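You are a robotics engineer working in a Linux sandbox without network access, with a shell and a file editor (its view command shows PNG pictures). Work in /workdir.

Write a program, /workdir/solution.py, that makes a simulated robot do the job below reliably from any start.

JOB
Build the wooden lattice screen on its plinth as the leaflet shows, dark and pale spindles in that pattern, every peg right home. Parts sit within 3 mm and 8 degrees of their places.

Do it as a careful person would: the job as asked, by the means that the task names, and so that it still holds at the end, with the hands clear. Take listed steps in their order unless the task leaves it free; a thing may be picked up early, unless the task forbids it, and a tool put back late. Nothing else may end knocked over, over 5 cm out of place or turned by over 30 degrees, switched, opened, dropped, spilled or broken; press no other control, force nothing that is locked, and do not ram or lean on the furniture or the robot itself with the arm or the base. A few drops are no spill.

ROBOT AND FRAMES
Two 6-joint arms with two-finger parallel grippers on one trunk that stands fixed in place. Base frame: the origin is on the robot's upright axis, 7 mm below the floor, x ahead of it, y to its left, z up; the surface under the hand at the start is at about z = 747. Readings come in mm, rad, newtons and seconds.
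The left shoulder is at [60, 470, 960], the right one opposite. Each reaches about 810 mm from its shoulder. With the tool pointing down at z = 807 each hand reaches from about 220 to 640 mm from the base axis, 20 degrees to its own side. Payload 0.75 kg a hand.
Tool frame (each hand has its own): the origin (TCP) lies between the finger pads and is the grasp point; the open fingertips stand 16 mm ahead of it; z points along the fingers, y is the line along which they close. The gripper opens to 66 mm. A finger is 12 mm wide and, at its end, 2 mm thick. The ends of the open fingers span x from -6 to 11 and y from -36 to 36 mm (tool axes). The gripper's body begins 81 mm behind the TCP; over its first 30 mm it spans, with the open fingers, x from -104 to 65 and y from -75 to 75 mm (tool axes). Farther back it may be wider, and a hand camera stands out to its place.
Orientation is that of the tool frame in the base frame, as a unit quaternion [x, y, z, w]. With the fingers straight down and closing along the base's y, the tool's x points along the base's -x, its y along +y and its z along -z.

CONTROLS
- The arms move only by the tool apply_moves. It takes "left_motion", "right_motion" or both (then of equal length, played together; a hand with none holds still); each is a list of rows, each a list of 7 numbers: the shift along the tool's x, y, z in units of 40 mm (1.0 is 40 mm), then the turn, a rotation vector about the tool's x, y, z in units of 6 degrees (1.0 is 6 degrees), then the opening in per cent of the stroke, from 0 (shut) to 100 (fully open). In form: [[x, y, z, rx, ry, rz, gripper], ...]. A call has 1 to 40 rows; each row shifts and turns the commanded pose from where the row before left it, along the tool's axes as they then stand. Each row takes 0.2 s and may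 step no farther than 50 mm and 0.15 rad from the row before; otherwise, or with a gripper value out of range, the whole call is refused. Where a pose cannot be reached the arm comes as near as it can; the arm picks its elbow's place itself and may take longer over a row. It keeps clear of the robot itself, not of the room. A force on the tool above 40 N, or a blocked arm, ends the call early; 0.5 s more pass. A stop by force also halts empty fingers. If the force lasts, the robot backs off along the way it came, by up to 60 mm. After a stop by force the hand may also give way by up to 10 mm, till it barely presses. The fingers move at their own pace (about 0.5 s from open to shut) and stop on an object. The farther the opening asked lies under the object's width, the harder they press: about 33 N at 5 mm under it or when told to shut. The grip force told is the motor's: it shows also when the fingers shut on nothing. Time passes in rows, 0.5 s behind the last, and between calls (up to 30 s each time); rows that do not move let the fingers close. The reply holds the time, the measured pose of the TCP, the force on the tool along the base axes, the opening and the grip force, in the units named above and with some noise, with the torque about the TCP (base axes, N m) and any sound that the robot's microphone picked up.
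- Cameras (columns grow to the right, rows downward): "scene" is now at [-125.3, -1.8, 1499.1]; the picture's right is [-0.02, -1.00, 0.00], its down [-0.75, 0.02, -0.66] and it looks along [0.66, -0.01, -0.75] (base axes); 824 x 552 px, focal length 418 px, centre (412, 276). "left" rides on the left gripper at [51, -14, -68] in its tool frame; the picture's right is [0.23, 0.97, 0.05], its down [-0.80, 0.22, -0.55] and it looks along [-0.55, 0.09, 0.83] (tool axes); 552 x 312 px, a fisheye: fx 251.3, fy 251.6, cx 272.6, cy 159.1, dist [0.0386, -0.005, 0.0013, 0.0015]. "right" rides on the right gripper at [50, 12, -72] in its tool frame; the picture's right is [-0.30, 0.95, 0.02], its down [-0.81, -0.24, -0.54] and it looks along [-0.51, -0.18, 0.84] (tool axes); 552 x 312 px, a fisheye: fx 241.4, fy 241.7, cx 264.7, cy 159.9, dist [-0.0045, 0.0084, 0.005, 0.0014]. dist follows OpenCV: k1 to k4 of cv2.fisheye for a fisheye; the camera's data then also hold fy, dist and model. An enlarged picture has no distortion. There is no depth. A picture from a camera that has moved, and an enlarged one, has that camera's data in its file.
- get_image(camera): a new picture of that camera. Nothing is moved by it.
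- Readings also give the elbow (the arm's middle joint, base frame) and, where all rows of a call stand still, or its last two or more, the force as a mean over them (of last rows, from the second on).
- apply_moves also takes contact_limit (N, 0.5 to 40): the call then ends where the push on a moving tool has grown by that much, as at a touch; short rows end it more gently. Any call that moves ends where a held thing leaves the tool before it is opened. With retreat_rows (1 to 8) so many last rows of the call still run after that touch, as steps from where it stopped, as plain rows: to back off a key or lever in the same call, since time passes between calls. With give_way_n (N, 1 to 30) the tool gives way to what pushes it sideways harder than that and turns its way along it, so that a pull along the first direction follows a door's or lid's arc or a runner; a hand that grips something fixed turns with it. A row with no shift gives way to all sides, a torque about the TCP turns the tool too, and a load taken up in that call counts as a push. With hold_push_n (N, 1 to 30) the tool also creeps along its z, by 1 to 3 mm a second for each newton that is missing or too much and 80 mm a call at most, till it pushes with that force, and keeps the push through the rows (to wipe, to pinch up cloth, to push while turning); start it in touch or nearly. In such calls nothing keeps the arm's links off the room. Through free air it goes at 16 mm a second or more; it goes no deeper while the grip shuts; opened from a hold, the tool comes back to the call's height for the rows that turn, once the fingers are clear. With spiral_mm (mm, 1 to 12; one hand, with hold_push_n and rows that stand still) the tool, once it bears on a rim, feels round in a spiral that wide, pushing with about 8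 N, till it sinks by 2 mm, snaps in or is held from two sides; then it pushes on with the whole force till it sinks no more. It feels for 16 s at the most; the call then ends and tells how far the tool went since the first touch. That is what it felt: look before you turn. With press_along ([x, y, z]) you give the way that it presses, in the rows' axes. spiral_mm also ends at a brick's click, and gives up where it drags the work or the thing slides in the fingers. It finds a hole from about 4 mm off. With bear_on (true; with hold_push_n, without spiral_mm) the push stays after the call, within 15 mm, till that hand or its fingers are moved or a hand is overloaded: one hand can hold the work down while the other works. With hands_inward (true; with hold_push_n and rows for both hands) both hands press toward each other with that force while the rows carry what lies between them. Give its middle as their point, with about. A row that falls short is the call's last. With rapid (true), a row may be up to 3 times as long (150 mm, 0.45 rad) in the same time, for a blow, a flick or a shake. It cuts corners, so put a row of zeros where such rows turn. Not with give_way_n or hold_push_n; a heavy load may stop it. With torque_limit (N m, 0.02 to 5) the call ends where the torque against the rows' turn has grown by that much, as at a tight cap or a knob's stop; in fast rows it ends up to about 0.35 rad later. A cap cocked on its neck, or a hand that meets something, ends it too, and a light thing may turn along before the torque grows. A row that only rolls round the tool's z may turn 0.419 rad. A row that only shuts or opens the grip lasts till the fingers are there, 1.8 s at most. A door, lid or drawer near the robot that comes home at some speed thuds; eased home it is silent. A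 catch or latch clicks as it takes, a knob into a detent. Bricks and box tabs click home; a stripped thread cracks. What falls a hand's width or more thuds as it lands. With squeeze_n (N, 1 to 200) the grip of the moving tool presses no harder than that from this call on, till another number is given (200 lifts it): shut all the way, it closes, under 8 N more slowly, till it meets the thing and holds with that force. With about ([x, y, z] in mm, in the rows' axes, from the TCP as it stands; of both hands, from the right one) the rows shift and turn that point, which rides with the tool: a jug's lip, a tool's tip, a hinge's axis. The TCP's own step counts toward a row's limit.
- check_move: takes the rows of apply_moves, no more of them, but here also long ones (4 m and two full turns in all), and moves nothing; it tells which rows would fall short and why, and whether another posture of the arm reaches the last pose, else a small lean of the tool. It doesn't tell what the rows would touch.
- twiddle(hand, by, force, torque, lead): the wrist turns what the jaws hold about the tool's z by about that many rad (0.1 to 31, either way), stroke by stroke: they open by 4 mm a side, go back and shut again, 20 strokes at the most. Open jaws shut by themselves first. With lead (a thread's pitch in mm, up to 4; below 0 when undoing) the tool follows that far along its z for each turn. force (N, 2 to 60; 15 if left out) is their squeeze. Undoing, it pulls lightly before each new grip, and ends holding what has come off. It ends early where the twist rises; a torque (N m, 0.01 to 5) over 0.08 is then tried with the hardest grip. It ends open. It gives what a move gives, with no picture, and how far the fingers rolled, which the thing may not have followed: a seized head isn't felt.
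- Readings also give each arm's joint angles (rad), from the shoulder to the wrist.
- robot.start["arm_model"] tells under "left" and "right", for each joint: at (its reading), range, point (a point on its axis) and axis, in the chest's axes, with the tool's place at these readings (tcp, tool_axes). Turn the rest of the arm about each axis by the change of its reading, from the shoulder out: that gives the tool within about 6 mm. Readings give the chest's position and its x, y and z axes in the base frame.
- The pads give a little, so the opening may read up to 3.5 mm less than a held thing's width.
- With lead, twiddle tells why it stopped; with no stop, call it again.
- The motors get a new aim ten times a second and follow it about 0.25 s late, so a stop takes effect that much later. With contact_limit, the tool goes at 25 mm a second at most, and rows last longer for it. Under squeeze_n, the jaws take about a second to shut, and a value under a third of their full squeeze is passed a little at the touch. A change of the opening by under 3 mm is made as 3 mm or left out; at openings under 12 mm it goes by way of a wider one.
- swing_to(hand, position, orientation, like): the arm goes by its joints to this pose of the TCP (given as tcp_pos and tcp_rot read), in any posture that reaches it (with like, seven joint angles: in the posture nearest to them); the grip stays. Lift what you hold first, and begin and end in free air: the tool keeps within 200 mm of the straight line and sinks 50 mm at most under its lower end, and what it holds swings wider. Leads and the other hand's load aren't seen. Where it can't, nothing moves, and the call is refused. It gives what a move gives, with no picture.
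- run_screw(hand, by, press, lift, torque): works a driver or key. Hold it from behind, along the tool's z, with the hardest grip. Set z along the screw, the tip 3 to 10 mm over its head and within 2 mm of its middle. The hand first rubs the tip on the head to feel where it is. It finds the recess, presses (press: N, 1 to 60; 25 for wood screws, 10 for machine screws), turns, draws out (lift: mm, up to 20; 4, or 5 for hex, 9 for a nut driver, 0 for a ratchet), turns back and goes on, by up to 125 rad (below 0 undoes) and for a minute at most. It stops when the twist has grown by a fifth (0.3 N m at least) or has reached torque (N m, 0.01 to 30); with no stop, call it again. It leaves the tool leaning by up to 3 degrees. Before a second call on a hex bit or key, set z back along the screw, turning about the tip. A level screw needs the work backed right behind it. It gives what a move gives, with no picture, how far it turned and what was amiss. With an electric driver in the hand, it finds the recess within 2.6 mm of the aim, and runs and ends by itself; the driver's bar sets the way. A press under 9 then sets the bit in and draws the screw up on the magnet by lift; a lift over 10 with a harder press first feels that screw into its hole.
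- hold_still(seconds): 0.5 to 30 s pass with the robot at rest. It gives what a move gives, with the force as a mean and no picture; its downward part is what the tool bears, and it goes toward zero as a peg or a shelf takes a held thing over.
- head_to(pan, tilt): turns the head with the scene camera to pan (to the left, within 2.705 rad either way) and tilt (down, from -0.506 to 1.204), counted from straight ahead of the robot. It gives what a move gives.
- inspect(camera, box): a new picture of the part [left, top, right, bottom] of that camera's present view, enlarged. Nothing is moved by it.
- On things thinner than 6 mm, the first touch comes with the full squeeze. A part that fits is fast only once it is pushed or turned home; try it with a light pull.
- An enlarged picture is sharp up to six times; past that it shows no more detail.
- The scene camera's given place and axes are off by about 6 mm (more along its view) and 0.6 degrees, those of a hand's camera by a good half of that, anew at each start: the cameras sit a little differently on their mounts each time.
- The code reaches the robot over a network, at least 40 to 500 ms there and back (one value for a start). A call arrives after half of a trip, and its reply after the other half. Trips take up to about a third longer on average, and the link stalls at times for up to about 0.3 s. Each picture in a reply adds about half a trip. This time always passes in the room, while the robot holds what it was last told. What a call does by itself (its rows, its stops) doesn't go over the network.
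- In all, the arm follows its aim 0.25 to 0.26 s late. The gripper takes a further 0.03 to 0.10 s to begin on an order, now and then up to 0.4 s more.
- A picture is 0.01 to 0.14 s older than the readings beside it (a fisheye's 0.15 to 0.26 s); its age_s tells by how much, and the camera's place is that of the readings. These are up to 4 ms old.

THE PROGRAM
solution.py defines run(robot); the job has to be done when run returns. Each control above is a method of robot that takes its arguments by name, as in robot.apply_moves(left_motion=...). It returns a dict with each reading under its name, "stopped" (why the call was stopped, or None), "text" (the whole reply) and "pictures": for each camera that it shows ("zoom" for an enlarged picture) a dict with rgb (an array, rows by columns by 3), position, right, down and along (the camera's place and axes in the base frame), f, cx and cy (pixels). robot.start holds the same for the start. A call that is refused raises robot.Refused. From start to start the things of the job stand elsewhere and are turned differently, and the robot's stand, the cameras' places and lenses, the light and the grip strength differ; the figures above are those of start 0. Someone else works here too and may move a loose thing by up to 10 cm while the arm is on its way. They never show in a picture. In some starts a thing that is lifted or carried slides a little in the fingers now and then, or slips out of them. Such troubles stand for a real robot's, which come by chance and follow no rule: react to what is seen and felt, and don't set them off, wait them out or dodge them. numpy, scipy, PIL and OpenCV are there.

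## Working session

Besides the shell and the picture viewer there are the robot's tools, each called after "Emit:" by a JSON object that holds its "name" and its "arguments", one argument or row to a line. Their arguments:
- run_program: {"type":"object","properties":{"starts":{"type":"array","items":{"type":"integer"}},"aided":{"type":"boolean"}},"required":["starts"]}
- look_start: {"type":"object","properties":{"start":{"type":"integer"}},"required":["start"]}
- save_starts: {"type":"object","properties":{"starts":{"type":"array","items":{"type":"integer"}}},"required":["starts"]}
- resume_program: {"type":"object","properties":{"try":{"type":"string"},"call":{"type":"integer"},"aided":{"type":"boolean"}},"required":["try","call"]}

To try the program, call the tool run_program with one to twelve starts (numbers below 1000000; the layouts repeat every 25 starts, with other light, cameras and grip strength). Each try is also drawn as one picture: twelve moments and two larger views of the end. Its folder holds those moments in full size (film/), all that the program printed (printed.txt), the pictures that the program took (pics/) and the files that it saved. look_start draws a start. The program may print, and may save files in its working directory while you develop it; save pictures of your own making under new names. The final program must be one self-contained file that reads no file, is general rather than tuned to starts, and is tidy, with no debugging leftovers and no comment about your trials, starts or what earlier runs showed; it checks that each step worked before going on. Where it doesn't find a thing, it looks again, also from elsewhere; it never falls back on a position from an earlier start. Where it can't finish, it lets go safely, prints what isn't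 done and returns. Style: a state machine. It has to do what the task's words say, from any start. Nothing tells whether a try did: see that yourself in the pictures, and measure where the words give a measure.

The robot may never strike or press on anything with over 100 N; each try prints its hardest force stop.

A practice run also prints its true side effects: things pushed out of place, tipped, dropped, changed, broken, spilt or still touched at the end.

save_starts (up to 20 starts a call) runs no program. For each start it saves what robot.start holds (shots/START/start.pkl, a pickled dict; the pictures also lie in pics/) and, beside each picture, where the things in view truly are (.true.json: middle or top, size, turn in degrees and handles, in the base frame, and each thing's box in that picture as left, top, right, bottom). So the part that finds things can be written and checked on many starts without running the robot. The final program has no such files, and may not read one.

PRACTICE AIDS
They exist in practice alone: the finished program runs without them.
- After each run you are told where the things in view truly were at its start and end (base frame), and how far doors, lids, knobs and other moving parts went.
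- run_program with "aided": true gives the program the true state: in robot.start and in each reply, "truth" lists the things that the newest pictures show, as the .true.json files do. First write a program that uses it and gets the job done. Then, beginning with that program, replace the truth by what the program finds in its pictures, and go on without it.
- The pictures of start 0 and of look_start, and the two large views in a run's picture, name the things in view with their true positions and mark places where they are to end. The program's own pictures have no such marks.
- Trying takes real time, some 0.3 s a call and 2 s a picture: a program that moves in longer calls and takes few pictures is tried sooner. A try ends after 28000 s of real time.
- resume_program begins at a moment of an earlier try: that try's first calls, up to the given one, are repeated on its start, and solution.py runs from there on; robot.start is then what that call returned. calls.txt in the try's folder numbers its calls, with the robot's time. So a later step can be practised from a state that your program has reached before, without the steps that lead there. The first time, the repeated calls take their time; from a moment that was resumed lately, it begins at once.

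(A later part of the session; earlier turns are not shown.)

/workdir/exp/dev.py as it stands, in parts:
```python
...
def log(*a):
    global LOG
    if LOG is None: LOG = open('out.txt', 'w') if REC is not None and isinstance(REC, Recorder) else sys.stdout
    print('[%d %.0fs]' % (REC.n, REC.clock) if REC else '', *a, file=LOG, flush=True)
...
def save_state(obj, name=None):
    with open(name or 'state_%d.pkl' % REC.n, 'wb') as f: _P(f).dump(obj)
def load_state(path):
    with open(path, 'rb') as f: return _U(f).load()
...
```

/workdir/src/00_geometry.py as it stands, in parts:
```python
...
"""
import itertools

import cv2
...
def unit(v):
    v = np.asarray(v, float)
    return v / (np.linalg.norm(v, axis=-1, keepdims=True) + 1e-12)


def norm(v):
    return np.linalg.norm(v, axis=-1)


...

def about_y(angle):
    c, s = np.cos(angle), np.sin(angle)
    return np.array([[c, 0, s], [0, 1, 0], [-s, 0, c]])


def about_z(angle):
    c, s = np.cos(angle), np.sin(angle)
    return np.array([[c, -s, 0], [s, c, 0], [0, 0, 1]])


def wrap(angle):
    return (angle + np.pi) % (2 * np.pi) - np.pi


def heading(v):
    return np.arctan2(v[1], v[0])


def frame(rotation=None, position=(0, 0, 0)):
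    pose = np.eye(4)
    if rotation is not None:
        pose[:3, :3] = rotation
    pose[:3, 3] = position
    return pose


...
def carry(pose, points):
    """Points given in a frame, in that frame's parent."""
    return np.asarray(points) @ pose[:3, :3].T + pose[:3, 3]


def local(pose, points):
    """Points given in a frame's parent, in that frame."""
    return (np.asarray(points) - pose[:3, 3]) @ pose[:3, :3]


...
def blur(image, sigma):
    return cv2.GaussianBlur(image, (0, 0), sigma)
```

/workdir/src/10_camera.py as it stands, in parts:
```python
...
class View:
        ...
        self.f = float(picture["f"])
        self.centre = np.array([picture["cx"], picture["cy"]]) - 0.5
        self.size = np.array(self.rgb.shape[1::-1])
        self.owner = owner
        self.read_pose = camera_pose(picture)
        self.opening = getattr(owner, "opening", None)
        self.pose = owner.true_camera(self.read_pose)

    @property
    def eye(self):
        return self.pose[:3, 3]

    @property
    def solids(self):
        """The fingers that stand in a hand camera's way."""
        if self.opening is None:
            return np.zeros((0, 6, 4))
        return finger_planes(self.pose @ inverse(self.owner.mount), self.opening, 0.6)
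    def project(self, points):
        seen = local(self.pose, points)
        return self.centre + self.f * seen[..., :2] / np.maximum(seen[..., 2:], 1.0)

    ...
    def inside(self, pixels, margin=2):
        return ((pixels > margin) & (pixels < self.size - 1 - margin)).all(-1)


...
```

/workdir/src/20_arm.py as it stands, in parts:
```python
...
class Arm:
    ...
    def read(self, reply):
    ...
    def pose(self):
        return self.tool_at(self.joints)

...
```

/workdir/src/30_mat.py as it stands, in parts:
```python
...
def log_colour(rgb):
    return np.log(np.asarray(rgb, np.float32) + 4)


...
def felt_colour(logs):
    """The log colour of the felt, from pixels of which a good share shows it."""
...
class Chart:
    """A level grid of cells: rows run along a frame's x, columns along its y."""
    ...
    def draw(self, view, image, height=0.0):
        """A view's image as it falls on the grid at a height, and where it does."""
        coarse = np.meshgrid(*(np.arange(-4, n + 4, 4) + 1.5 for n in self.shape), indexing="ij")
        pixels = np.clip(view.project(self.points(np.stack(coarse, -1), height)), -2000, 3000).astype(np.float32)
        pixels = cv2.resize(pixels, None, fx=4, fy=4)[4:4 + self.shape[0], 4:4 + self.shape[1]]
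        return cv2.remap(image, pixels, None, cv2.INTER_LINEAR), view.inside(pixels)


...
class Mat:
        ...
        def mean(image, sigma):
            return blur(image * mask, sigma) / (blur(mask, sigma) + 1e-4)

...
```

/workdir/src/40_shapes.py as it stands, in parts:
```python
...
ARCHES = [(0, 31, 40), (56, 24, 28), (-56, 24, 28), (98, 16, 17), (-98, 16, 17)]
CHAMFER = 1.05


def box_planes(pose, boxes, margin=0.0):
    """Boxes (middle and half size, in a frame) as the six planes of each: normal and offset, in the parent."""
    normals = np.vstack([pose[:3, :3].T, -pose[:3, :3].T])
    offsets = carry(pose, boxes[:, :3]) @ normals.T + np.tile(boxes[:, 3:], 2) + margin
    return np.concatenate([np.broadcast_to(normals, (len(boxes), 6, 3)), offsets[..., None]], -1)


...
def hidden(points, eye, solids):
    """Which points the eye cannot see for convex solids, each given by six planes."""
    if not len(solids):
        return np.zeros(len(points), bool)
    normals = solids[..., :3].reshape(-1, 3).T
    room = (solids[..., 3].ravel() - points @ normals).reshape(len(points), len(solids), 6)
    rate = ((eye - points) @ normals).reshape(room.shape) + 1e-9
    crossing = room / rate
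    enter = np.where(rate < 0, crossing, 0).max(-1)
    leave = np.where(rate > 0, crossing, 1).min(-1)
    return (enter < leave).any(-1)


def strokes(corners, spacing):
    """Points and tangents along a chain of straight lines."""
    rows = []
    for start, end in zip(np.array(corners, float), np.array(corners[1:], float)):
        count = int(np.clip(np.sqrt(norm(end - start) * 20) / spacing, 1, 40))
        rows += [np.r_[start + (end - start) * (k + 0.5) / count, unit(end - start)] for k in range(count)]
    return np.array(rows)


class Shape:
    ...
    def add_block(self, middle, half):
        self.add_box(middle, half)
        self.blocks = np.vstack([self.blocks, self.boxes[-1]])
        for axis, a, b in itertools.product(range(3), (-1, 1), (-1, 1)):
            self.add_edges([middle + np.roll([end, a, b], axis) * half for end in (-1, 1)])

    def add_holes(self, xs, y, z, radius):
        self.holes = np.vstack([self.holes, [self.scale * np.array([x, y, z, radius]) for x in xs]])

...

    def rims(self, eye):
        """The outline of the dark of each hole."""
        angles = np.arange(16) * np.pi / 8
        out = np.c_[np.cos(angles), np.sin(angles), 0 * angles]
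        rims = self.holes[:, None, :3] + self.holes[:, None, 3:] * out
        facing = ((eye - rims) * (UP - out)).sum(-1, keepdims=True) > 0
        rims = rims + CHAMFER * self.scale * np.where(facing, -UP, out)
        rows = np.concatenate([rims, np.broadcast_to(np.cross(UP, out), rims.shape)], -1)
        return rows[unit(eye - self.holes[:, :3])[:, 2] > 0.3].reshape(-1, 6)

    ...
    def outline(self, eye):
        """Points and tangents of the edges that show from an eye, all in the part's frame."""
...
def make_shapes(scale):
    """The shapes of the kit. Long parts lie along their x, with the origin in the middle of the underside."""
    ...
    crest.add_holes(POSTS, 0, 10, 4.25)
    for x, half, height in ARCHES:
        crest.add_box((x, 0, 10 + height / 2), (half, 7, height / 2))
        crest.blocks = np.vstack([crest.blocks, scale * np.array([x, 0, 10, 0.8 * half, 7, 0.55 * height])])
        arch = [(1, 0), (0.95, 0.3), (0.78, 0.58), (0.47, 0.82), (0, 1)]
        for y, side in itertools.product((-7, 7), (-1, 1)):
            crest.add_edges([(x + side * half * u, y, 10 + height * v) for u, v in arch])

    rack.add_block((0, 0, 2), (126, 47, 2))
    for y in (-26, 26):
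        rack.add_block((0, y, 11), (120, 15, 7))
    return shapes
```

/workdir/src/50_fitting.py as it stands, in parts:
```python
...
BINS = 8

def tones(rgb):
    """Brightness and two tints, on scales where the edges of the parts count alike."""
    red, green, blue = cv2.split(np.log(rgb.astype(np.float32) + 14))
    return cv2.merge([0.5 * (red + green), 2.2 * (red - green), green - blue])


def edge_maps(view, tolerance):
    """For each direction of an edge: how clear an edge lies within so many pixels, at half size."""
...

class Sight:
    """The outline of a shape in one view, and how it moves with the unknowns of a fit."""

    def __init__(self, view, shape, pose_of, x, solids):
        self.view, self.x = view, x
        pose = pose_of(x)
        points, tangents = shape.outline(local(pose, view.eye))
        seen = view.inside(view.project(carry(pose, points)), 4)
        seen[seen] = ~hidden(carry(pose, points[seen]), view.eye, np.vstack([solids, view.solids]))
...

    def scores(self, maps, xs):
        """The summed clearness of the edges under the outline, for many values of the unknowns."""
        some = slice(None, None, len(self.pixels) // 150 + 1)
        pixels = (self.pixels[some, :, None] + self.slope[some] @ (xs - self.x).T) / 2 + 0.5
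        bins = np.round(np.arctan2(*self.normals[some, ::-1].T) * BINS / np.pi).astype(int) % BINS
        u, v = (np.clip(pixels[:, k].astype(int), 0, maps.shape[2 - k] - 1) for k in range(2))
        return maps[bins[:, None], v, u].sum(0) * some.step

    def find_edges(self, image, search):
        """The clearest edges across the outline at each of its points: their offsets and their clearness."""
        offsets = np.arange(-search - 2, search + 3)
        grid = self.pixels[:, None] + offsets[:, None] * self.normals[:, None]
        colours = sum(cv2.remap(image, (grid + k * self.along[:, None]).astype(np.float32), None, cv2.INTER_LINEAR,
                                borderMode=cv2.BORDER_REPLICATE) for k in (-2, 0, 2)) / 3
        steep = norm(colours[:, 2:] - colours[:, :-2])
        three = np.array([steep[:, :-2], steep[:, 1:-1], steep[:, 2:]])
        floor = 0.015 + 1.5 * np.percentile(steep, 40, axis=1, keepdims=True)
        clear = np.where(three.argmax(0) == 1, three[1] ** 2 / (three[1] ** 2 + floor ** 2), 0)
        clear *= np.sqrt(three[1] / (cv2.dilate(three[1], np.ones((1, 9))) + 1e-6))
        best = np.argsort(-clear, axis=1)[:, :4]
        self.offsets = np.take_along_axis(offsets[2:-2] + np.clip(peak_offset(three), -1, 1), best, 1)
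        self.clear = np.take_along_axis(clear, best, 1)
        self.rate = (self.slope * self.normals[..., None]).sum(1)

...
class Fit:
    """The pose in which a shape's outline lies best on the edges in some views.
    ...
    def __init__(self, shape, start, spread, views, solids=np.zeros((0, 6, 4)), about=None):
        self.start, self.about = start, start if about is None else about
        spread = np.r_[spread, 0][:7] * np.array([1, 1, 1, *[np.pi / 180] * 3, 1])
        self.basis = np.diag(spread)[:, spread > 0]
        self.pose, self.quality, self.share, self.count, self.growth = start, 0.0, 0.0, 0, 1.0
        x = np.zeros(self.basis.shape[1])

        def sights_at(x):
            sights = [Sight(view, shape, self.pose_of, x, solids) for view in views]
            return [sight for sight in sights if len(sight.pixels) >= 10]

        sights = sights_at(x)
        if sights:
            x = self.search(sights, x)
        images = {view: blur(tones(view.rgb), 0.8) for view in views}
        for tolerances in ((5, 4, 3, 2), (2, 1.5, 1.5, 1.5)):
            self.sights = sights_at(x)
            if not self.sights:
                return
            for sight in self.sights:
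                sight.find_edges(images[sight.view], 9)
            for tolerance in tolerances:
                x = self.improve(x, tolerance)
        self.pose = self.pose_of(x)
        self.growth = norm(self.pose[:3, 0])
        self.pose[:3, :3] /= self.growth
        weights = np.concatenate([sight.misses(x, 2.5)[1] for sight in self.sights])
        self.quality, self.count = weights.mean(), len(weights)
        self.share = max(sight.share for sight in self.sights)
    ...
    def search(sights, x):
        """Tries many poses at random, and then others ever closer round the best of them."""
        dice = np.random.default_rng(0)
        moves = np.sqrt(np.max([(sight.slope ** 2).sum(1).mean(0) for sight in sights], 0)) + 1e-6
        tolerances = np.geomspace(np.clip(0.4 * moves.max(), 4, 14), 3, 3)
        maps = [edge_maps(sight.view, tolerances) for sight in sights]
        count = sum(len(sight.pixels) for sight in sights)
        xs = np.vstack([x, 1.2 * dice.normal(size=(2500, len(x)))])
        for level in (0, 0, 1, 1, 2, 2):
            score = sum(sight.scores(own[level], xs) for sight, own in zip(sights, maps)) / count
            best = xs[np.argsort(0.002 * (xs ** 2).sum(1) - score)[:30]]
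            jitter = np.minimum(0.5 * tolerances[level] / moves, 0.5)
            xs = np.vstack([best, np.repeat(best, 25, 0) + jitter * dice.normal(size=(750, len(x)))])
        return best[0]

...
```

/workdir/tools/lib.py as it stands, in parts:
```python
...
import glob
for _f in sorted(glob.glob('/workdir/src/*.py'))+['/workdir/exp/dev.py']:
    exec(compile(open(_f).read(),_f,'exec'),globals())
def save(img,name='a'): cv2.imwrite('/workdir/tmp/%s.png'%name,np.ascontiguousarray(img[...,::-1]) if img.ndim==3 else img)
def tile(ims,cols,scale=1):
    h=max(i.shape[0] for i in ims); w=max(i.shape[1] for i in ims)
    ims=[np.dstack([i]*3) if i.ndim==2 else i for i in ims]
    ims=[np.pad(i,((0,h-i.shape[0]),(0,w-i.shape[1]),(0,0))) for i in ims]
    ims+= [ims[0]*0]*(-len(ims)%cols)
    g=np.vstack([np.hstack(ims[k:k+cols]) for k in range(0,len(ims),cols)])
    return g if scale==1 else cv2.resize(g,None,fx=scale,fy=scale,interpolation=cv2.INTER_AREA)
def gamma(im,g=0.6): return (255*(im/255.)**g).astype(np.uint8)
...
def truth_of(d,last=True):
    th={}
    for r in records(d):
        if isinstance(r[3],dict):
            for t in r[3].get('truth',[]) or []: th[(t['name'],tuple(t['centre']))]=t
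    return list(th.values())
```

View /workdir/tmp/a.png

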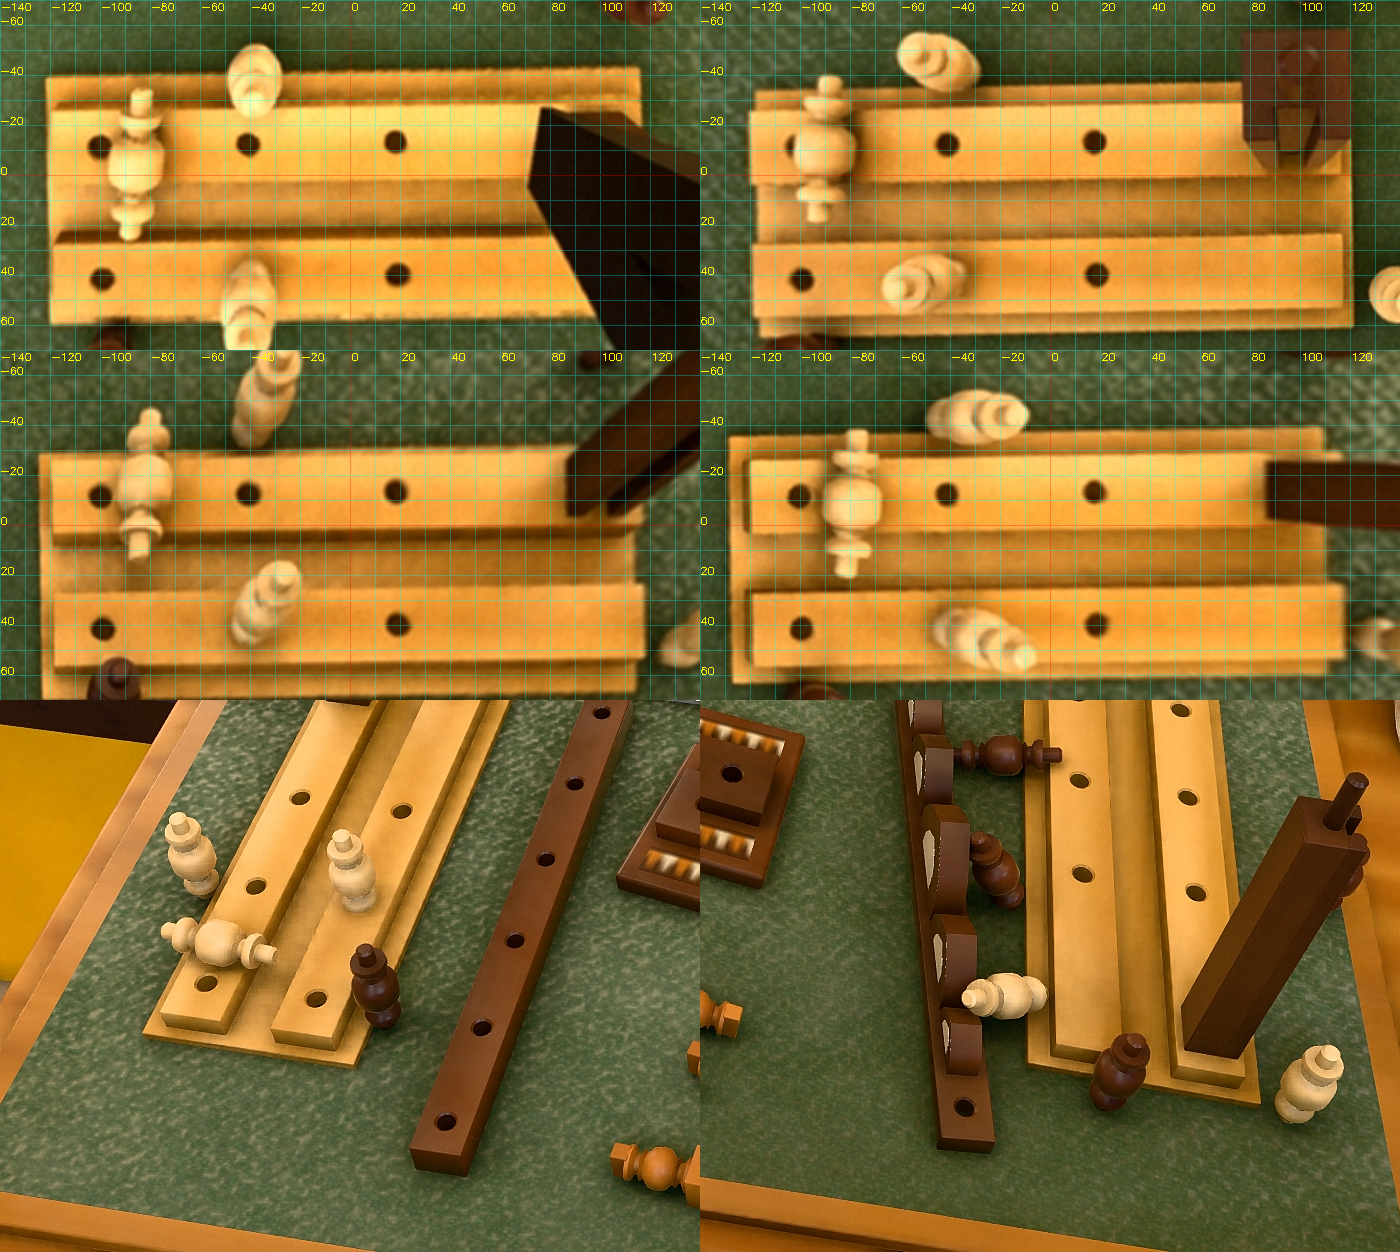

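```bash
cd /workdir && python3 - <<'EOF'
p='src/40_shapes.py'; s=open(p).read()
s=s.replace("""    rack.add_block((0, 0, 2), (126, 47, 2))
    for y in (-26, 26):
        rack.add_block((0, y, 11), (120, 15, 7))
""","""    rack.add_block((0, 0, 2.5), (125, 50, 2.5))
    for y in (-27, 27):
        rack.add_block((0, y, 11), (120, 15, 6))
        rack.add_holes((-100, -40, 20), y, 17, 4.25)
""")
s=s.replace("CHAMFER = 1.05\n","CHAMFER = 1.05\nSTILE_IN_RACK = np.array([100.0, 27.0, 17.0])\n")
open(p,'w').write(s)

p='src/50_fitting.py'; s=open(p).read()
a=s.index('def tones(rgb)'); b=s.index('class Sight')
s=s[:a]+'''class Edges:
    """The edges in a picture."""

    def __init__(self, rgb):
        red, green, blue = cv2.split(np.log(rgb.astype(np.float32) + 14))
        tones = cv2.merge([0.5 * (red + green), 2.2 * (red - green), green - blue])
        self.tones = blur(tones, 0.8)
        gx, gy = (cv2.Sobel(cv2.pyrDown(tones), -1, k, 1 - k) / 8 for k in (1, 0))
        xx, xy, yy = (sum(cv2.split(product)) for product in (gx * gx, gx * gy, gy * gy))
        angles = np.arange(BINS, dtype=np.float32) * np.pi / BINS
        across = [np.sqrt(c * c * xx + 2 * c * s * xy + s * s * yy + 1e-6)
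                  for c, s in zip(np.cos(angles), np.sin(angles))]
        clear = [np.maximum(across[k] - 1.5 * across[k - BINS // 2], 0) for k in range(BINS)]
        floor = 0.02 + blur(np.sqrt(xx + yy), 4)
        self.clear = [np.uint8(255 * c / (c + floor)) for c in clear]
        self.maps = {}

    def near(self, u, v, normals, radius):
        """How clear an edge with the normal's direction lies within so many pixels of each pixel."""
        if radius not in self.maps:
            disc = cv2.getStructuringElement(cv2.MORPH_ELLIPSE, (2 * (radius // 4) + 1,) * 2)
            self.maps[radius] = np.array([blur(cv2.dilate(c, disc), radius / 4) for c in self.clear])
        _, rows, columns = self.maps[radius].shape
        bins = np.round(np.arctan2(normals[..., 1], normals[..., 0]) * BINS / np.pi).astype(np.int32) % BINS
        u, v = (np.clip(w * 0.5 + 0.5, 0, n - 1).astype(np.int32) for w, n in ((u, columns), (v, rows)))
        return self.maps[radius].take((bins[..., None] * rows + v) * columns + u)


'''+s[b:]
a=s.index('    def scores(self'); b=s.index('    def find_edges')
s=s[:a]+'''    def scores(self, xs, radius):
        """The summed clearness of the edges under the outline, for many values of the unknowns."""
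        some = slice(None, None, len(self.pixels) // 120 + 1)
        steps = np.float32(xs - self.x).T
        u, v = (np.float32(self.pixels[some, k, None]) + np.float32(self.slope[some, k]) @ steps for k in (0, 1))
        return self.view.edges.near(u, v, self.normals[some], radius).sum(0) * some.step / 255

'''+s[b:]
s=s.replace("def find_edges(self, image, search):","def find_edges(self, search):")
s=s.replace("""        colours = sum(cv2.remap(image, (grid + k * self.along[:, None]).astype(np.float32), None, cv2.INTER_LINEAR,
                                borderMode=cv2.BORDER_REPLICATE) for k in (-2, 0, 2)) / 3
""","""        colours = sum(cv2.remap(self.view.edges.tones, np.float32(grid + k * self.along[:, None]), None,
                                cv2.INTER_LINEAR, borderMode=cv2.BORDER_REPLICATE) for k in (-2, 0, 2)) / 3
""")
s=s.replace("        images = {view: blur(tones(view.rgb), 0.8) for view in views}\n","")
s=s.replace("sight.find_edges(images[sight.view], 9)","sight.find_edges(9)")
s=s.replace("""        tolerances = np.geomspace(np.clip(0.4 * moves.max(), 4, 14), 3, 3)
        maps = [edge_maps(sight.view, tolerances) for sight in sights]
""","")
s=s.replace("""        for level in (0, 0, 1, 1, 2, 2):
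            score = sum(sight.scores(own[level], xs) for sight, own in zip(sights, maps)) / count
""","""        for radius in (13, 13, 6, 6, 3, 3)[0 if moves.max() > 20 else 2:]:
            score = sum(sight.scores(xs, radius) for sight in sights) / count
""")
s=s.replace("0.5 * tolerances[level] / moves","0.5 * radius / moves")
s=s.replace("""        x = np.zeros(self.basis.shape[1])

""","""        x = np.zeros(self.basis.shape[1])
        views = [view for view in views if view.inside(view.project(carry(start, shape.skin))).mean() > 0.1]

""")
open(p,'w').write(s)

p='src/10_camera.py'; s=open(p).read()
s=s.replace("""    @property
    def solids(self):""","""    @functools.cached_property
    def edges(self):
        return Edges(self.rgb)

    @property
    def solids(self):""")
open(p,'w').write(s)
p='src/00_geometry.py'; s=open(p).read()
s=s.replace("import itertools\n","import functools\nimport itertools\n")
s=s.replace("""def about_y(angle):""","""def about_x(angle):
    c, s = np.cos(angle), np.sin(angle)
    return np.array([[1, 0, 0], [0, c, -s], [0, s, c]])


def about_y(angle):""")
open(p,'w').write(s)

p='src/40_shapes.py'; s=open(p).read()
s=s.replace('''    def rims(self, eye):''','''    @functools.cached_property
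    def skin(self):
        """Points spread over the faces of the boxes."""
        points = []
        for box in self.boxes:
            grid = np.array(list(itertools.product(*(np.linspace(-1, 1, int(half / 3.5) + 2) for half in box[3:]))))
            points.append(box[:3] + box[3:] * grid[np.abs(grid).max(1) == 1])
        return np.vstack(points)

    def rims(self, eye):''')
s=s.replace("""    if not len(solids):
        return""","""    if not len(solids) or not len(points):
        return""")
s=s.replace('''def strokes(''','''def gaps(points, solids):
    """About how far each point lies outside each solid."""
    heights = np.float32(solids[..., :3].reshape(-1, 3)) @ np.float32(points).T - np.float32(solids[..., 3:]).reshape(-1, 1)
    return heights.reshape(len(solids), 6, len(points)).max(1)


def strokes(''')
open(p,'w').write(s)
p='exp/dev.py'; s=open(p).read()
s+='''View.__getstate__=lambda s:{k:v for k,v in s.__dict__.items() if k!='edges'}
'''
open(p,'w').write(s)
EOF
cat > src/62_finding.py <<'EOF'
# ---------------------------------------------------------------- finding the parts

CORNERS = np.array(list(itertools.product((-1, 1), repeat=3)))


class Thing:
    """A part or a rack, where it was last seen."""

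    def __init__(self, kind, shape, pose, tone=None):
        self.kind, self.shape, self.pose, self.tone = kind, shape, pose, tone

    @property
    def skin(self):
        return carry(self.pose, self.shape.skin)

    @property
    def middle(self):
        return carry(self.pose, (self.shape.skin.min(0) + self.shape.skin.max(0)) / 2)


def solids_of(things, margin=0.0):
    return np.vstack([np.zeros((0, 6, 4)), *(box_planes(t.pose, t.shape.boxes, margin) for t in things)])


def peaks(score, count, radius):
    """The cells of the highest peaks of a map."""
    tops = np.argwhere(score == cv2.dilate(score, np.ones((2 * radius + 1,) * 2)))
    return tops[np.argsort(-score[tuple(tops.T)])[:count]]


def resting(shape, axes):
    """The pose of a shape that is turned so and rests on the level z = 0, its middle over the origin."""
    points = shape.skin @ axes.T
    return frame(axes, -np.r_[(points.min(0) + points.max(0))[:2] / 2, points[:, 2].min()])


class Silhouettes:
    """Where the scene camera sees wood instead of felt, drawn on the level of the mat."""

    def __init__(self, mat, views):
        self.chart = Chart(mat.pose, -mat.HALF - 40, mat.HALF + 40, 3.0)
        self.eye = local(mat.pose, views[0].eye)
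        drawn = [self.chart.draw(view, blur(view.rgb, 2)) for view in views]
        seen = sum(mask for _, mask in drawn)
        logs = sum(log_colour(rgb) * mask[..., None] for rgb, mask in drawn) / np.maximum(seen, 1)[..., None]
        logs = logs - felt_colour(logs[seen > 0])
        self.wood = np.float32(np.where(seen > 0, np.clip(5 * (logs[..., 0] - logs[..., 1]) - 0.6, 0, 1), 0.5))

    def guesses(self, shape, rest, count):
        """The poses in which a resting shape would best explain them."""
        best, yaws = np.full(self.chart.shape, -1, np.float32), np.zeros(self.chart.shape)
        corners = carry(rest, shape.boxes[:, None, :3] + shape.boxes[:, None, 3:] * CORNERS)
        for band in np.array_split(np.arange(self.chart.shape[1]), 3):
            eye = self.eye - [-80, self.chart.low[1] + band.mean() * self.chart.cell, 0]
            for yaw in np.radians(np.arange(0, 180, 3)):
                points = corners @ about_z(yaw).T
                points = eye[:2] + (points[..., :2] - eye[:2]) * eye[2] / (eye[2] - points[..., 2:])
                inner = np.zeros((127, 127), np.float32)
                for box in np.int32(16 * (63 + points[..., ::-1] / self.chart.cell)):
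                    cv2.fillConvexPoly(inner, cv2.convexHull(box), 1, shift=4)
                rim = cv2.dilate(inner, np.ones((5, 5))) - inner
                score = cv2.filter2D(self.wood, -1, inner / inner.sum() - 0.6 * rim / rim.sum())[:, band]
                yaws[:, band] = np.where(score > best[:, band], yaw, yaws[:, band])
                best[:, band] = np.maximum(score, best[:, band])
        return [frame(self.chart.pose[:3, :3] @ about_z(yaws[tuple(cell)]), self.chart.points(cell))
                for cell in peaks(best, count, 5)]
EOF
cat > tools/c3.py <<'EOF'
exec(open('/workdir/tools/lib.py').read())
ims=[]
for st in sys.argv[1:]:
    d='016_start'+st
    head,arms,mat,mosaic,V,leaf=load_state('runs/%s/survey2.pkl'%d); T=truth_of(d)
    t0=time.time(); S=Silhouettes(mat,mosaic); ims.append(np.uint8(255*S.wood[::-1,::-1]))
    sh=make_shapes(0.96); s=0.96
    for kind,n in (('plinth',3),('rack',4),('bar',6),('rail',6),('crest',6)):
        out=[]
        for g in S.guesses(sh[kind],frame(),n):
            f=Fit(sh[kind],g,(7,3,1,0,0,1.5,0.03*(kind=='plinth')),mosaic)
            out.append('(%d,%d) %.2f'%(*f.pose[:2,3],f.quality)); 
            if kind=='plinth' and (len(out)==1 or f.quality>best.quality): best=f
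        if kind=='plinth':
            s*=best.growth; sh=make_shapes(s); f=Fit(sh[kind],best.pose,(1,1,1,0,0,.3,.005),mosaic+V); s*=f.growth; sh=make_shapes(s); out.append('s %.3f q %.2f true %s'%(s,f.quality,[(t['size'][0]/320,t['centre']) for t in T if 'plinth' in t['name']]))
        print(st,kind,*out,'%.1fs'%(time.time()-t0))
save(tile(ims,3,1.4))
EOF
python3 tools/c3.py 0 1 12
```

```text
0 plinth (483,-3) 0.83 (380,444) 0.33 (498,463) 0.32 s 0.944 q 0.78 true [(0.94375, [482.0, -7.0, 768.0])] 2.6s
0 rack (496,-35) 0.31 (473,28) 0.32 (469,328) 0.43 (530,-323) 0.74 4.1s
0 bar (425,212) 0.43 (426,212) 0.43 (369,-27) 0.84 (321,-164) 0.83 (497,46) 0.38 (524,-26) 0.34 5.6s
0 rail (427,213) 0.88 (608,-82) 0.40 (507,19) 0.42 (567,440) 0.30 (455,-23) 0.44 (515,-2) 0.40 7.1s
0 crest (431,215) 0.36 (608,-82) 0.68 (590,444) 0.26 (455,-26) 0.32 (446,-2) 0.37 (690,458) 0.26 8.6s
1 plinth (519,-26) 0.83 (522,421) 0.34 (572,276) 0.34 s 0.983 q 0.72 true [(0.984375, [514.0, -31.0, 754.0])] 2.5s
1 rack (506,-63) 0.37 (529,8) 0.38 (546,276) 0.71 (437,-342) 0.71 4.0s
1 bar (502,174) 0.43 (553,166) 0.45 (452,-246) 0.33 (402,-242) 0.27 (380,-22) 0.82 (338,2) 0.81 5.5s
1 rail (504,175) 0.88 (424,-242) 0.41 (499,397) 0.32 (552,-25) 0.33 (569,386) 0.36 (544,-49) 0.43 7.0s
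1 crest (512,176) 0.35 (427,-244) 0.68 (496,391) 0.27 (560,231) 0.29 (480,-26) 0.30 (495,-5) 0.33 8.6s
12 plinth (470,-195) 0.80 (518,125) 0.30 (563,109) 0.32 s 0.941 q 0.78 true [(0.94375, [473.0, -196.0, 768.0])] 2.5s
12 rack (462,-228) 0.32 (426,-502) 0.46 (528,122) 0.53 (482,-163) 0.32 3.9s
12 bar (491,27) 0.40 (492,27) 0.40 (365,-407) 0.26 (409,-417) 0.24 (378,-209) 0.79 (343,-400) 0.29 5.4s
12 rail (494,27) 0.81 (391,-411) 0.41 (360,-407) 0.29 (494,-215) 0.39 (440,-178) 0.43 (434,-196) 0.44 7.0s
12 crest (499,27) 0.35 (395,-414) 0.72 (705,196) 0.18 (433,-197) 0.31 (441,-172) 0.30 (516,234) 0.21 8.5s
```

View /workdir/tmp/a.png

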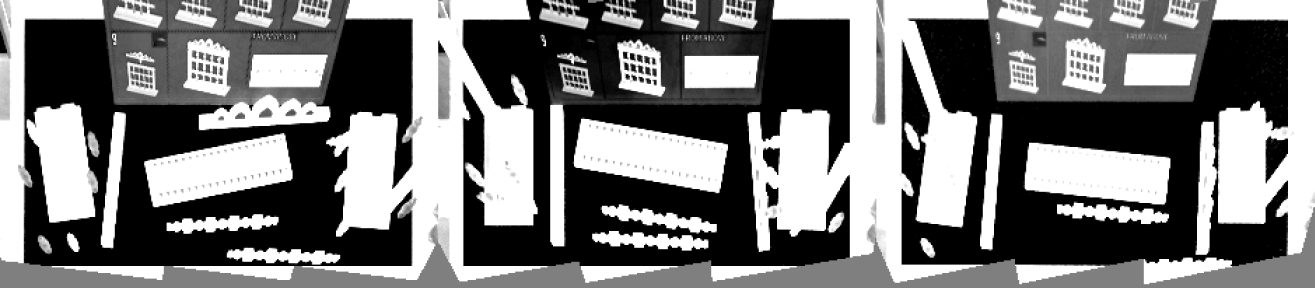

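```bash
cd /workdir && python3 - <<'EOF'
p='src/62_finding.py'; s=open(p).read()
s=s.replace("""            for yaw in np.radians(np.arange(0, 180, 3)):""","""            wood = np.pad(self.wood, 63, constant_values=0.5)[:, band[0]:band[-1] + 127]
            for yaw in np.radians(np.arange(0, 180, 3)):""")
s=s.replace("score = cv2.filter2D(self.wood, -1, inner / inner.sum() - 0.6 * rim / rim.sum())[:, band]","score = cv2.matchTemplate(wood, inner / inner.sum() - 0.6 * rim / rim.sum(), cv2.TM_CCORR)")
s=s.replace("CORNERS = ","""QUARTER = np.pi / 2
FACES = {"plinth": [(0, 0)], "rack": [(0, 0), (0, 2)], "bar": [(0, 0), (1, 0)], "rail": [(0, 0), (1, 0)],
         "crest": [(0, 0), (1, 0), (1, 2)], "stile": list(itertools.product(range(4), (0, 2)))}
CORNERS = """)
s+='''

def overlaps(thing, others):
    return len(others) > 0 and (gaps(thing.skin, solids_of(others)).min(0) < 1).mean() > 0.25


def find_lying(kind, shape, silhouettes, views, known):
    """Yields the long things of a kind that lie on the mat, on whichever face."""
    level = about_y(QUARTER * (kind == "stile"))
    found = []
    for roll, yaw in FACES[kind]:
        rest = resting(shape, about_z(QUARTER * yaw) @ about_x(QUARTER * roll) @ level)
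        if yaw == 0 and (roll == 0 or kind == "crest"):
            guesses = silhouettes.guesses(shape, rest, 9)
        for guess in guesses:
            if not overlaps(Thing(kind, shape, guess @ rest), known + found):
                fit = Fit(shape, guess @ rest, (7, 3, 1, 0, 0, 1.5, 0.03 * (kind == "plinth")), views, solids_of(known),
                          about=guess)
                if fit.quality > 0.58 and fit.share > 0.3:
                    found.append(Thing(kind, shape, fit.pose))
                    found[-1].quality = fit.quality  # DEV
                    yield found[-1]


def find_standing_stile(shape, foot, views, known):
    """The stile that stands at a point, turned whichever way, or None."""
    solids = solids_of(known)
    fit = max((Fit(shape, frame(about_z(yaw), foot), (1, 1, 1, 0.7, 0.7, 12), views, solids)
               for yaw in np.radians([0, 30, 60])), key=lambda fit: fit.quality)
    fits = [Fit(shape, fit.pose @ frame(about_z(QUARTER * k)), (0.5, 0.5, 0.5, 0.3, 0.3, 2), views, solids) for k in range(4)]
    log("stile", np.array([f.quality for f in fits]))
    fit = max(fits, key=lambda fit: fit.quality)
    return Thing("stile", shape, fit.pose) if fit.quality > 0.4 else None


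def roundness(view, radius, z):
    """For every other pixel, how well the edges round it outline a ball at about a height."""
    pixels = np.stack(np.meshgrid(*(np.arange(0, n, 2) for n in view.size)), -1)
    rays = view.rays(pixels)
    middles = view.eye + rays * (z - view.eye[2]) / np.minimum(rays[..., 2:], -0.2)
    right = unit(np.cross(view.pose[:3, 1], rays))
    spans = [np.float32(view.project(middles + radius * way) - pixels) for way in (right, np.cross(rays, right))]
    total = np.zeros(pixels.shape[:2], np.float32)
    for angle in np.arange(16, dtype=np.float32) * np.pi / 8:
        c, s = np.cos(angle), np.sin(angle)
        rim = np.float32(pixels) + c * spans[0] + s * spans[1]
        total += view.edges.near(rim[..., 0], rim[..., 1], np.array([c, s]), 6)
    return cv2.resize(total / (16 * 255), tuple(map(int, view.size)))


def belly_guesses(shape, mat, views, known, count):
    """The points over the mat at which most views show a ball the size of a spindle's belly."""
    chart = Chart(mat.pose, -mat.HALF - 60, mat.HALF + [-60, 90], 3.0)
    heights = np.arange(10, 52, 4.0)
    votes, voters = np.zeros((2, len(heights), *chart.shape), np.float32)
    for view in views:
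        coarse = np.stack(np.meshgrid(*(np.arange(4, n, 8) for n in view.size)), -1)
        free = ~hidden(view.eye + 300 * view.rays(coarse.reshape(-1, 2)), view.eye, view.solids)
        free = cv2.resize(np.float32(free.reshape(coarse.shape[:2])), tuple(map(int, view.size)))
        image = cv2.merge([roundness(view, 10.8 * shape.scale, mat.z + 27) * free, free])
        for k, height in enumerate(heights):
            drawn = chart.draw(view, image, height)[0]
            votes[k] += drawn[..., 0]
            voters[k] += drawn[..., 1]
    votes = (votes + 0.15) / (voters + 0.6)
    points = np.array([chart.points(cell * 1.0, heights[votes[:, cell[0], cell[1]].argmax()])
                       for cell in peaks(votes.max(0), 8 * count, 2)])
    return points[gaps(points, solids_of(known)).min(0) > 6][:count]


def spindle_near(shape, point, views):
    """The pose of a spindle with its belly near a point, pointing whichever way, that best suits the edges."""
    dice = np.random.default_rng(0)
    rises = 1 - np.arange(160) / 160
    turns = 2.4 * np.arange(160)
    axes = np.c_[np.cos(turns) * np.sqrt(1 - rises ** 2), np.sin(turns) * np.sqrt(1 - rises ** 2), rises]
    shifts = dice.normal(size=(50, 3)) * [1.3, 1.3, 2.5]
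    scores = []
    for view in views:
        if view.inside(view.project(point), 10) and not hidden(point[None], view.eye, view.solids)[0]:
            sight = unit(view.eye - point)
            z = axes * np.where(axes @ sight < 0, -1, 1)[:, None]
            y = unit(np.cross(z, sight))
            outlines = shape.aspects[np.round(np.degrees(np.arccos(z @ sight)) / 10).astype(int)]
            points, tangents = (outlines[..., k:k + 3] @ np.stack([np.cross(y, z), y, z], 1) for k in (0, 3))
            pixels = view.project(point + points)
            normals = (view.project(point + points + 0.1 * tangents) - pixels)[..., ::-1] * [1, -1]
            moves = np.float32(view.project(point + shifts) - view.project(point))
            u, v = (np.float32(pixels[..., k, None]) + moves[:, k] for k in (0, 1))
            scores.append(view.edges.near(u, v, normals, 3).mean(1) / 255)
    score = sum(scores, np.zeros((len(axes), len(shifts)))) / max(len(scores), 1)
    axis, shift = np.unravel_index(score.argmax(), score.shape)
    return frame(about_z(turns[axis]) @ about_y(np.arccos(rises[axis])), point + shifts[shift]), score.max()


def belly_colour(pose, views):
    colours = []
    for view in views:
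        pixel = view.project(pose[:3, 3])
        if view.inside(pixel, 6) and not hidden(pose[None, :3, 3], view.eye, view.solids)[0]:
            colours.append(np.median(cv2.getRectSubPix(view.rgb, (11, 11), tuple(pixel)), (0, 1)))
    return np.median(colours, 0)
'''
open(p,'w').write(s)
p='src/40_shapes.py'; s=open(p).read()
s=s.replace('''    def rims(self, eye):''','''    @functools.cached_property
    def aspects(self):
        """Short outlines as seen from afar, at every ten degrees from z toward x."""
        outlines = [np.hstack(self.outline(about_y(np.radians(angle))[:, 2] * 500)) for angle in range(0, 91, 10)]
        return np.array([rows[np.linspace(0, len(rows) - 1, 48).astype(int)] for rows in outlines])

    def rims(self, eye):''')
open(p,'w').write(s)
EOF
cat > tools/c3.py <<'EOF'
exec(open('/workdir/tools/lib.py').read())
for st in sys.argv[1:]:
    d='016_start'+st
    head,arms,mat,mosaic,V,leaf=load_state('runs/%s/survey2.pkl'%d); T=truth_of(d)
    t0=time.time(); S=Silhouettes(mat,mosaic); high=V[:4]+V[9:13]; views=mosaic+high
    s=0.96; sh=make_shapes(s)
    pl=next(find_lying('plinth',sh['plinth'],S,mosaic,[]))
    f=Fit(sh['plinth'],pl.pose,(1,1,1,0,0,.3,.03),mosaic+V); s*=f.growth; sh=make_shapes(s); K=[Thing('plinth',sh['plinth'],f.pose)]
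    for kind,n in (('rack',2),('rail',1),('crest',1),('bar',2)): K+=list(itertools.islice(find_lying(kind,sh[kind],S,mosaic,K),n))
    print('==',st,'%.3f'%s,*['%s %.2f'%(t.kind,t.quality) for t in K[1:]],'%.1fs'%(time.time()-t0))
    def near(p,name):
        t=min((t for t in T if name in t['name']),key=lambda t:norm(p-t['centre'])); return t,norm(p-t['centre'])
    for r in [t for t in K if t.kind=='rack']:
        t=find_standing_stile(sh['stile'],carry(r.pose,STILE_IN_RACK*s),views,K)
        if t: K.append(t); tt,e=near(t.middle,'stile'); print('   err %.0f yaw err %.0f'%(e,np.degrees(wrap(heading(t.pose[:3,0])-np.radians(tt['yaw'])))))
    G=belly_guesses(sh['spindle'],mat,views,K,30); print('%.1fs'%(time.time()-t0)); out=[]
    for k,p in enumerate(G):
        if any(norm(p-t.middle)<15 for t in K if t.kind=='spindle'): continue
        pose,sc=spindle_near(sh['spindle'],p,views)
        f=Fit(sh['spindle'],pose,(1.5,1.5,1.5,5,5,0),views,solids_of(K)); tt,e=near(f.pose[:3,3],'spindle')
        if f.quality>.55: K.append(Thing('spindle',sh['spindle'],f.pose))
        out.append('%d:%.2f/%.2f'%(k,sc,f.quality)+(' %s%d/%d G%d'%(tt['name'][0],min(tt['tilt'],180-tt['tilt']),np.degrees(np.arccos(abs(f.pose[2,2]))),belly_colour(f.pose,views)[1]) if e<12 else ' -'))
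    print(' | '.join(out),'%.1fs'%(time.time()-t0))
    save_state(K,'runs/%s/things.pkl'%d)
EOF
python3 tools/c3.py 1 7 12
```

```text
== 1 0.983 rack 0.71 rack 0.71 rail 0.88 crest 0.68 bar 0.82 bar 0.81 3.7s
 stile [0.69 0.69 0.58 0.74]
   err 7 yaw err 1
 stile [0.64 0.62 0.62 0.7 ]
   err 10 yaw err 2
7.5s
0:0.20/0.39 - | 1:0.31/0.62 p0/0 G138 | 2:0.26/0.65 - | 3:0.26/0.58 d0/0 G39 | 4:0.19/0.62 p90/89 G211 | 5:0.26/0.62 d0/1 G31 | 6:0.23/0.62 p0/0 G196 | 7:0.23/0.63 p61/61 G178 | 8:0.17/0.64 d72/71 G42 | 9:0.17/0.48 - | 10:0.16/0.58 d0/0 G49 | 11:0.16/0.45 - | 12:0.17/0.38 - | 13:0.14/0.38 p0/5 G178 | 14:0.15/0.44 - | 15:0.15/0.43 - | 16:0.14/0.45 - | 17:0.14/0.40 - | 18:0.18/0.57 d29/28 G39 | 19:0.18/0.33 - | 20:0.17/0.37 - | 21:0.14/0.36 - | 22:0.17/0.41 - | 23:0.12/0.37 - | 24:0.16/0.42 - | 25:0.14/0.36 - | 26:0.14/0.38 - | 27:0.19/0.37 - | 28:0.21/0.32 - | 29:0.11/0.36 - 14.9s
== 7 0.971 rack 0.66 rack 0.71 rail 0.86 crest 0.65 bar 0.81 bar 0.65 3.4s
 stile [0.29 0.28 0.3  0.29]
 stile [0.77 0.75 0.79 0.71]
   err 4 yaw err 0
6.9s
0:0.29/0.69 d0/0 G50 | 1:0.16/0.31 - | 2:0.27/0.64 d0/0 G49 | 3:0.22/0.74 p90/89 G220 | 4:0.25/0.64 d0/0 G45 | 5:0.28/0.64 p0/0 G191 | 6:0.26/0.69 - | 7:0.17/0.66 p0/0 G149 | 8:0.20/0.62 d57/56 G59 | 9:0.15/0.39 - | 10:0.19/0.62 d44/43 G46 | 11:0.14/0.40 - | 12:0.16/0.43 - | 13:0.16/0.38 - | 14:0.19/0.42 - | 15:0.16/0.39 - | 16:0.16/0.40 p0/17 G153 | 17:0.17/0.36 - | 18:0.16/0.34 - | 19:0.15/0.40 - | 20:0.18/0.35 - | 21:0.14/0.44 p0/12 G163 | 22:0.15/0.42 - | 23:0.17/0.38 - | 24:0.21/0.34 - | 25:0.14/0.28 - | 26:0.15/0.40 - | 27:0.17/0.41 - | 28:0.14/0.37 - | 29:0.17/0.39 - 15.2s
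== 12 0.941 rack 0.61 rack 0.71 rail 0.81 crest 0.72 bar 0.80 3.7s
 stile [0.78 0.66 0.66 0.69]
   err 3 yaw err -0
 stile [0.76 0.7  0.62 0.75]
   err 3 yaw err 92
7.7s
0:0.27/0.68 d0/0 G40 | 1:0.26/0.65 - | 2:0.30/0.68 p0/0 G167 | 3:0.26/0.68 d0/0 G41 | 4:0.25/0.67 d0/0 G38 | 5:0.21/0.74 p90/89 G182 | 6:0.18/0.69 d90/89 G46 | 7:0.19/0.68 p90/89 G184 | 8:0.27/0.68 p0/0 G114 | 9:0.15/0.39 p0/10 G149 | 10:0.26/0.67 p0/0 G141 | 11:0.14/0.46 - | 12:0.15/0.42 - | 13:0.19/0.61 d0/0 G36 | 14:0.13/0.40 - | 15:0.16/0.30 - | 16:0.15/0.43 - | 17:0.16/0.35 - | 18:0.17/0.41 - | 19:0.29/0.33 - | 20:0.14/0.43 - | 21:0.13/0.38 - | 22:0.17/0.36 - | 23:0.18/0.37 - | 24:0.18/0.33 - | 25:0.12/0.36 - | 26:0.13/0.36 - | 27:0.13/0.38 - | 28:0.13/0.37 - | 29:0.12/0.37 - 15.5s
```

```bash
cd /workdir && cat >> tools/lib.py <<'EOF'
def crop(v,p,r,size=200,im=None):
    c=v.project(p); k=size/(2*r*v.f/norm(p-v.eye)); M=np.array([[k,0,size/2-k*c[0]],[0,k,size/2-k*c[1]]])
    return cv2.warpAffine(v.rgb if im is None else im,M,(size,size),flags=cv2.INTER_CUBIC)
EOF
python3 - <<'EOF'
exec(open('/workdir/tools/lib.py').read())
ims=[]
for st,ps in (('7',[(425,-303,776),(492,269,776),(368,-415,768)]),('12',[(504,105,791)])):
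    d='016_start'+st
    head,arms,mat,mosaic,V,leaf=load_state('runs/%s/survey2.pkl'%d); K=load_state('runs/%s/things.pkl'%d); T=truth_of(d)
    off=K[0].middle-[t for t in T if 'plinth' in t['name']][0]['centre']
    for p in ps:
        p=off+p; vs=(V[:4] if p[1]>0 else V[9:13])+[v for v in mosaic if v.inside(v.project(p))][:2]
        ims+=[crop(v,p,40) for v in vs]+[np.zeros((200,200,3),np.uint8)]*(6-len(vs))
for t in K:
    if t.kind=='stile':
        p=carry(t.pose,[0,0,130]); vs=(V[:4] if p[1]>0 else V[9:13])+[v for v in mosaic if v.inside(v.project(p),-60)][:2]
        ims+=[gamma(crop(v,p,45),0.5) for v in vs]+[np.zeros((200,200,3),np.uint8)]*(6-len(vs))
save(tile(ims,6))
EOF
```

```text
(no output)
```

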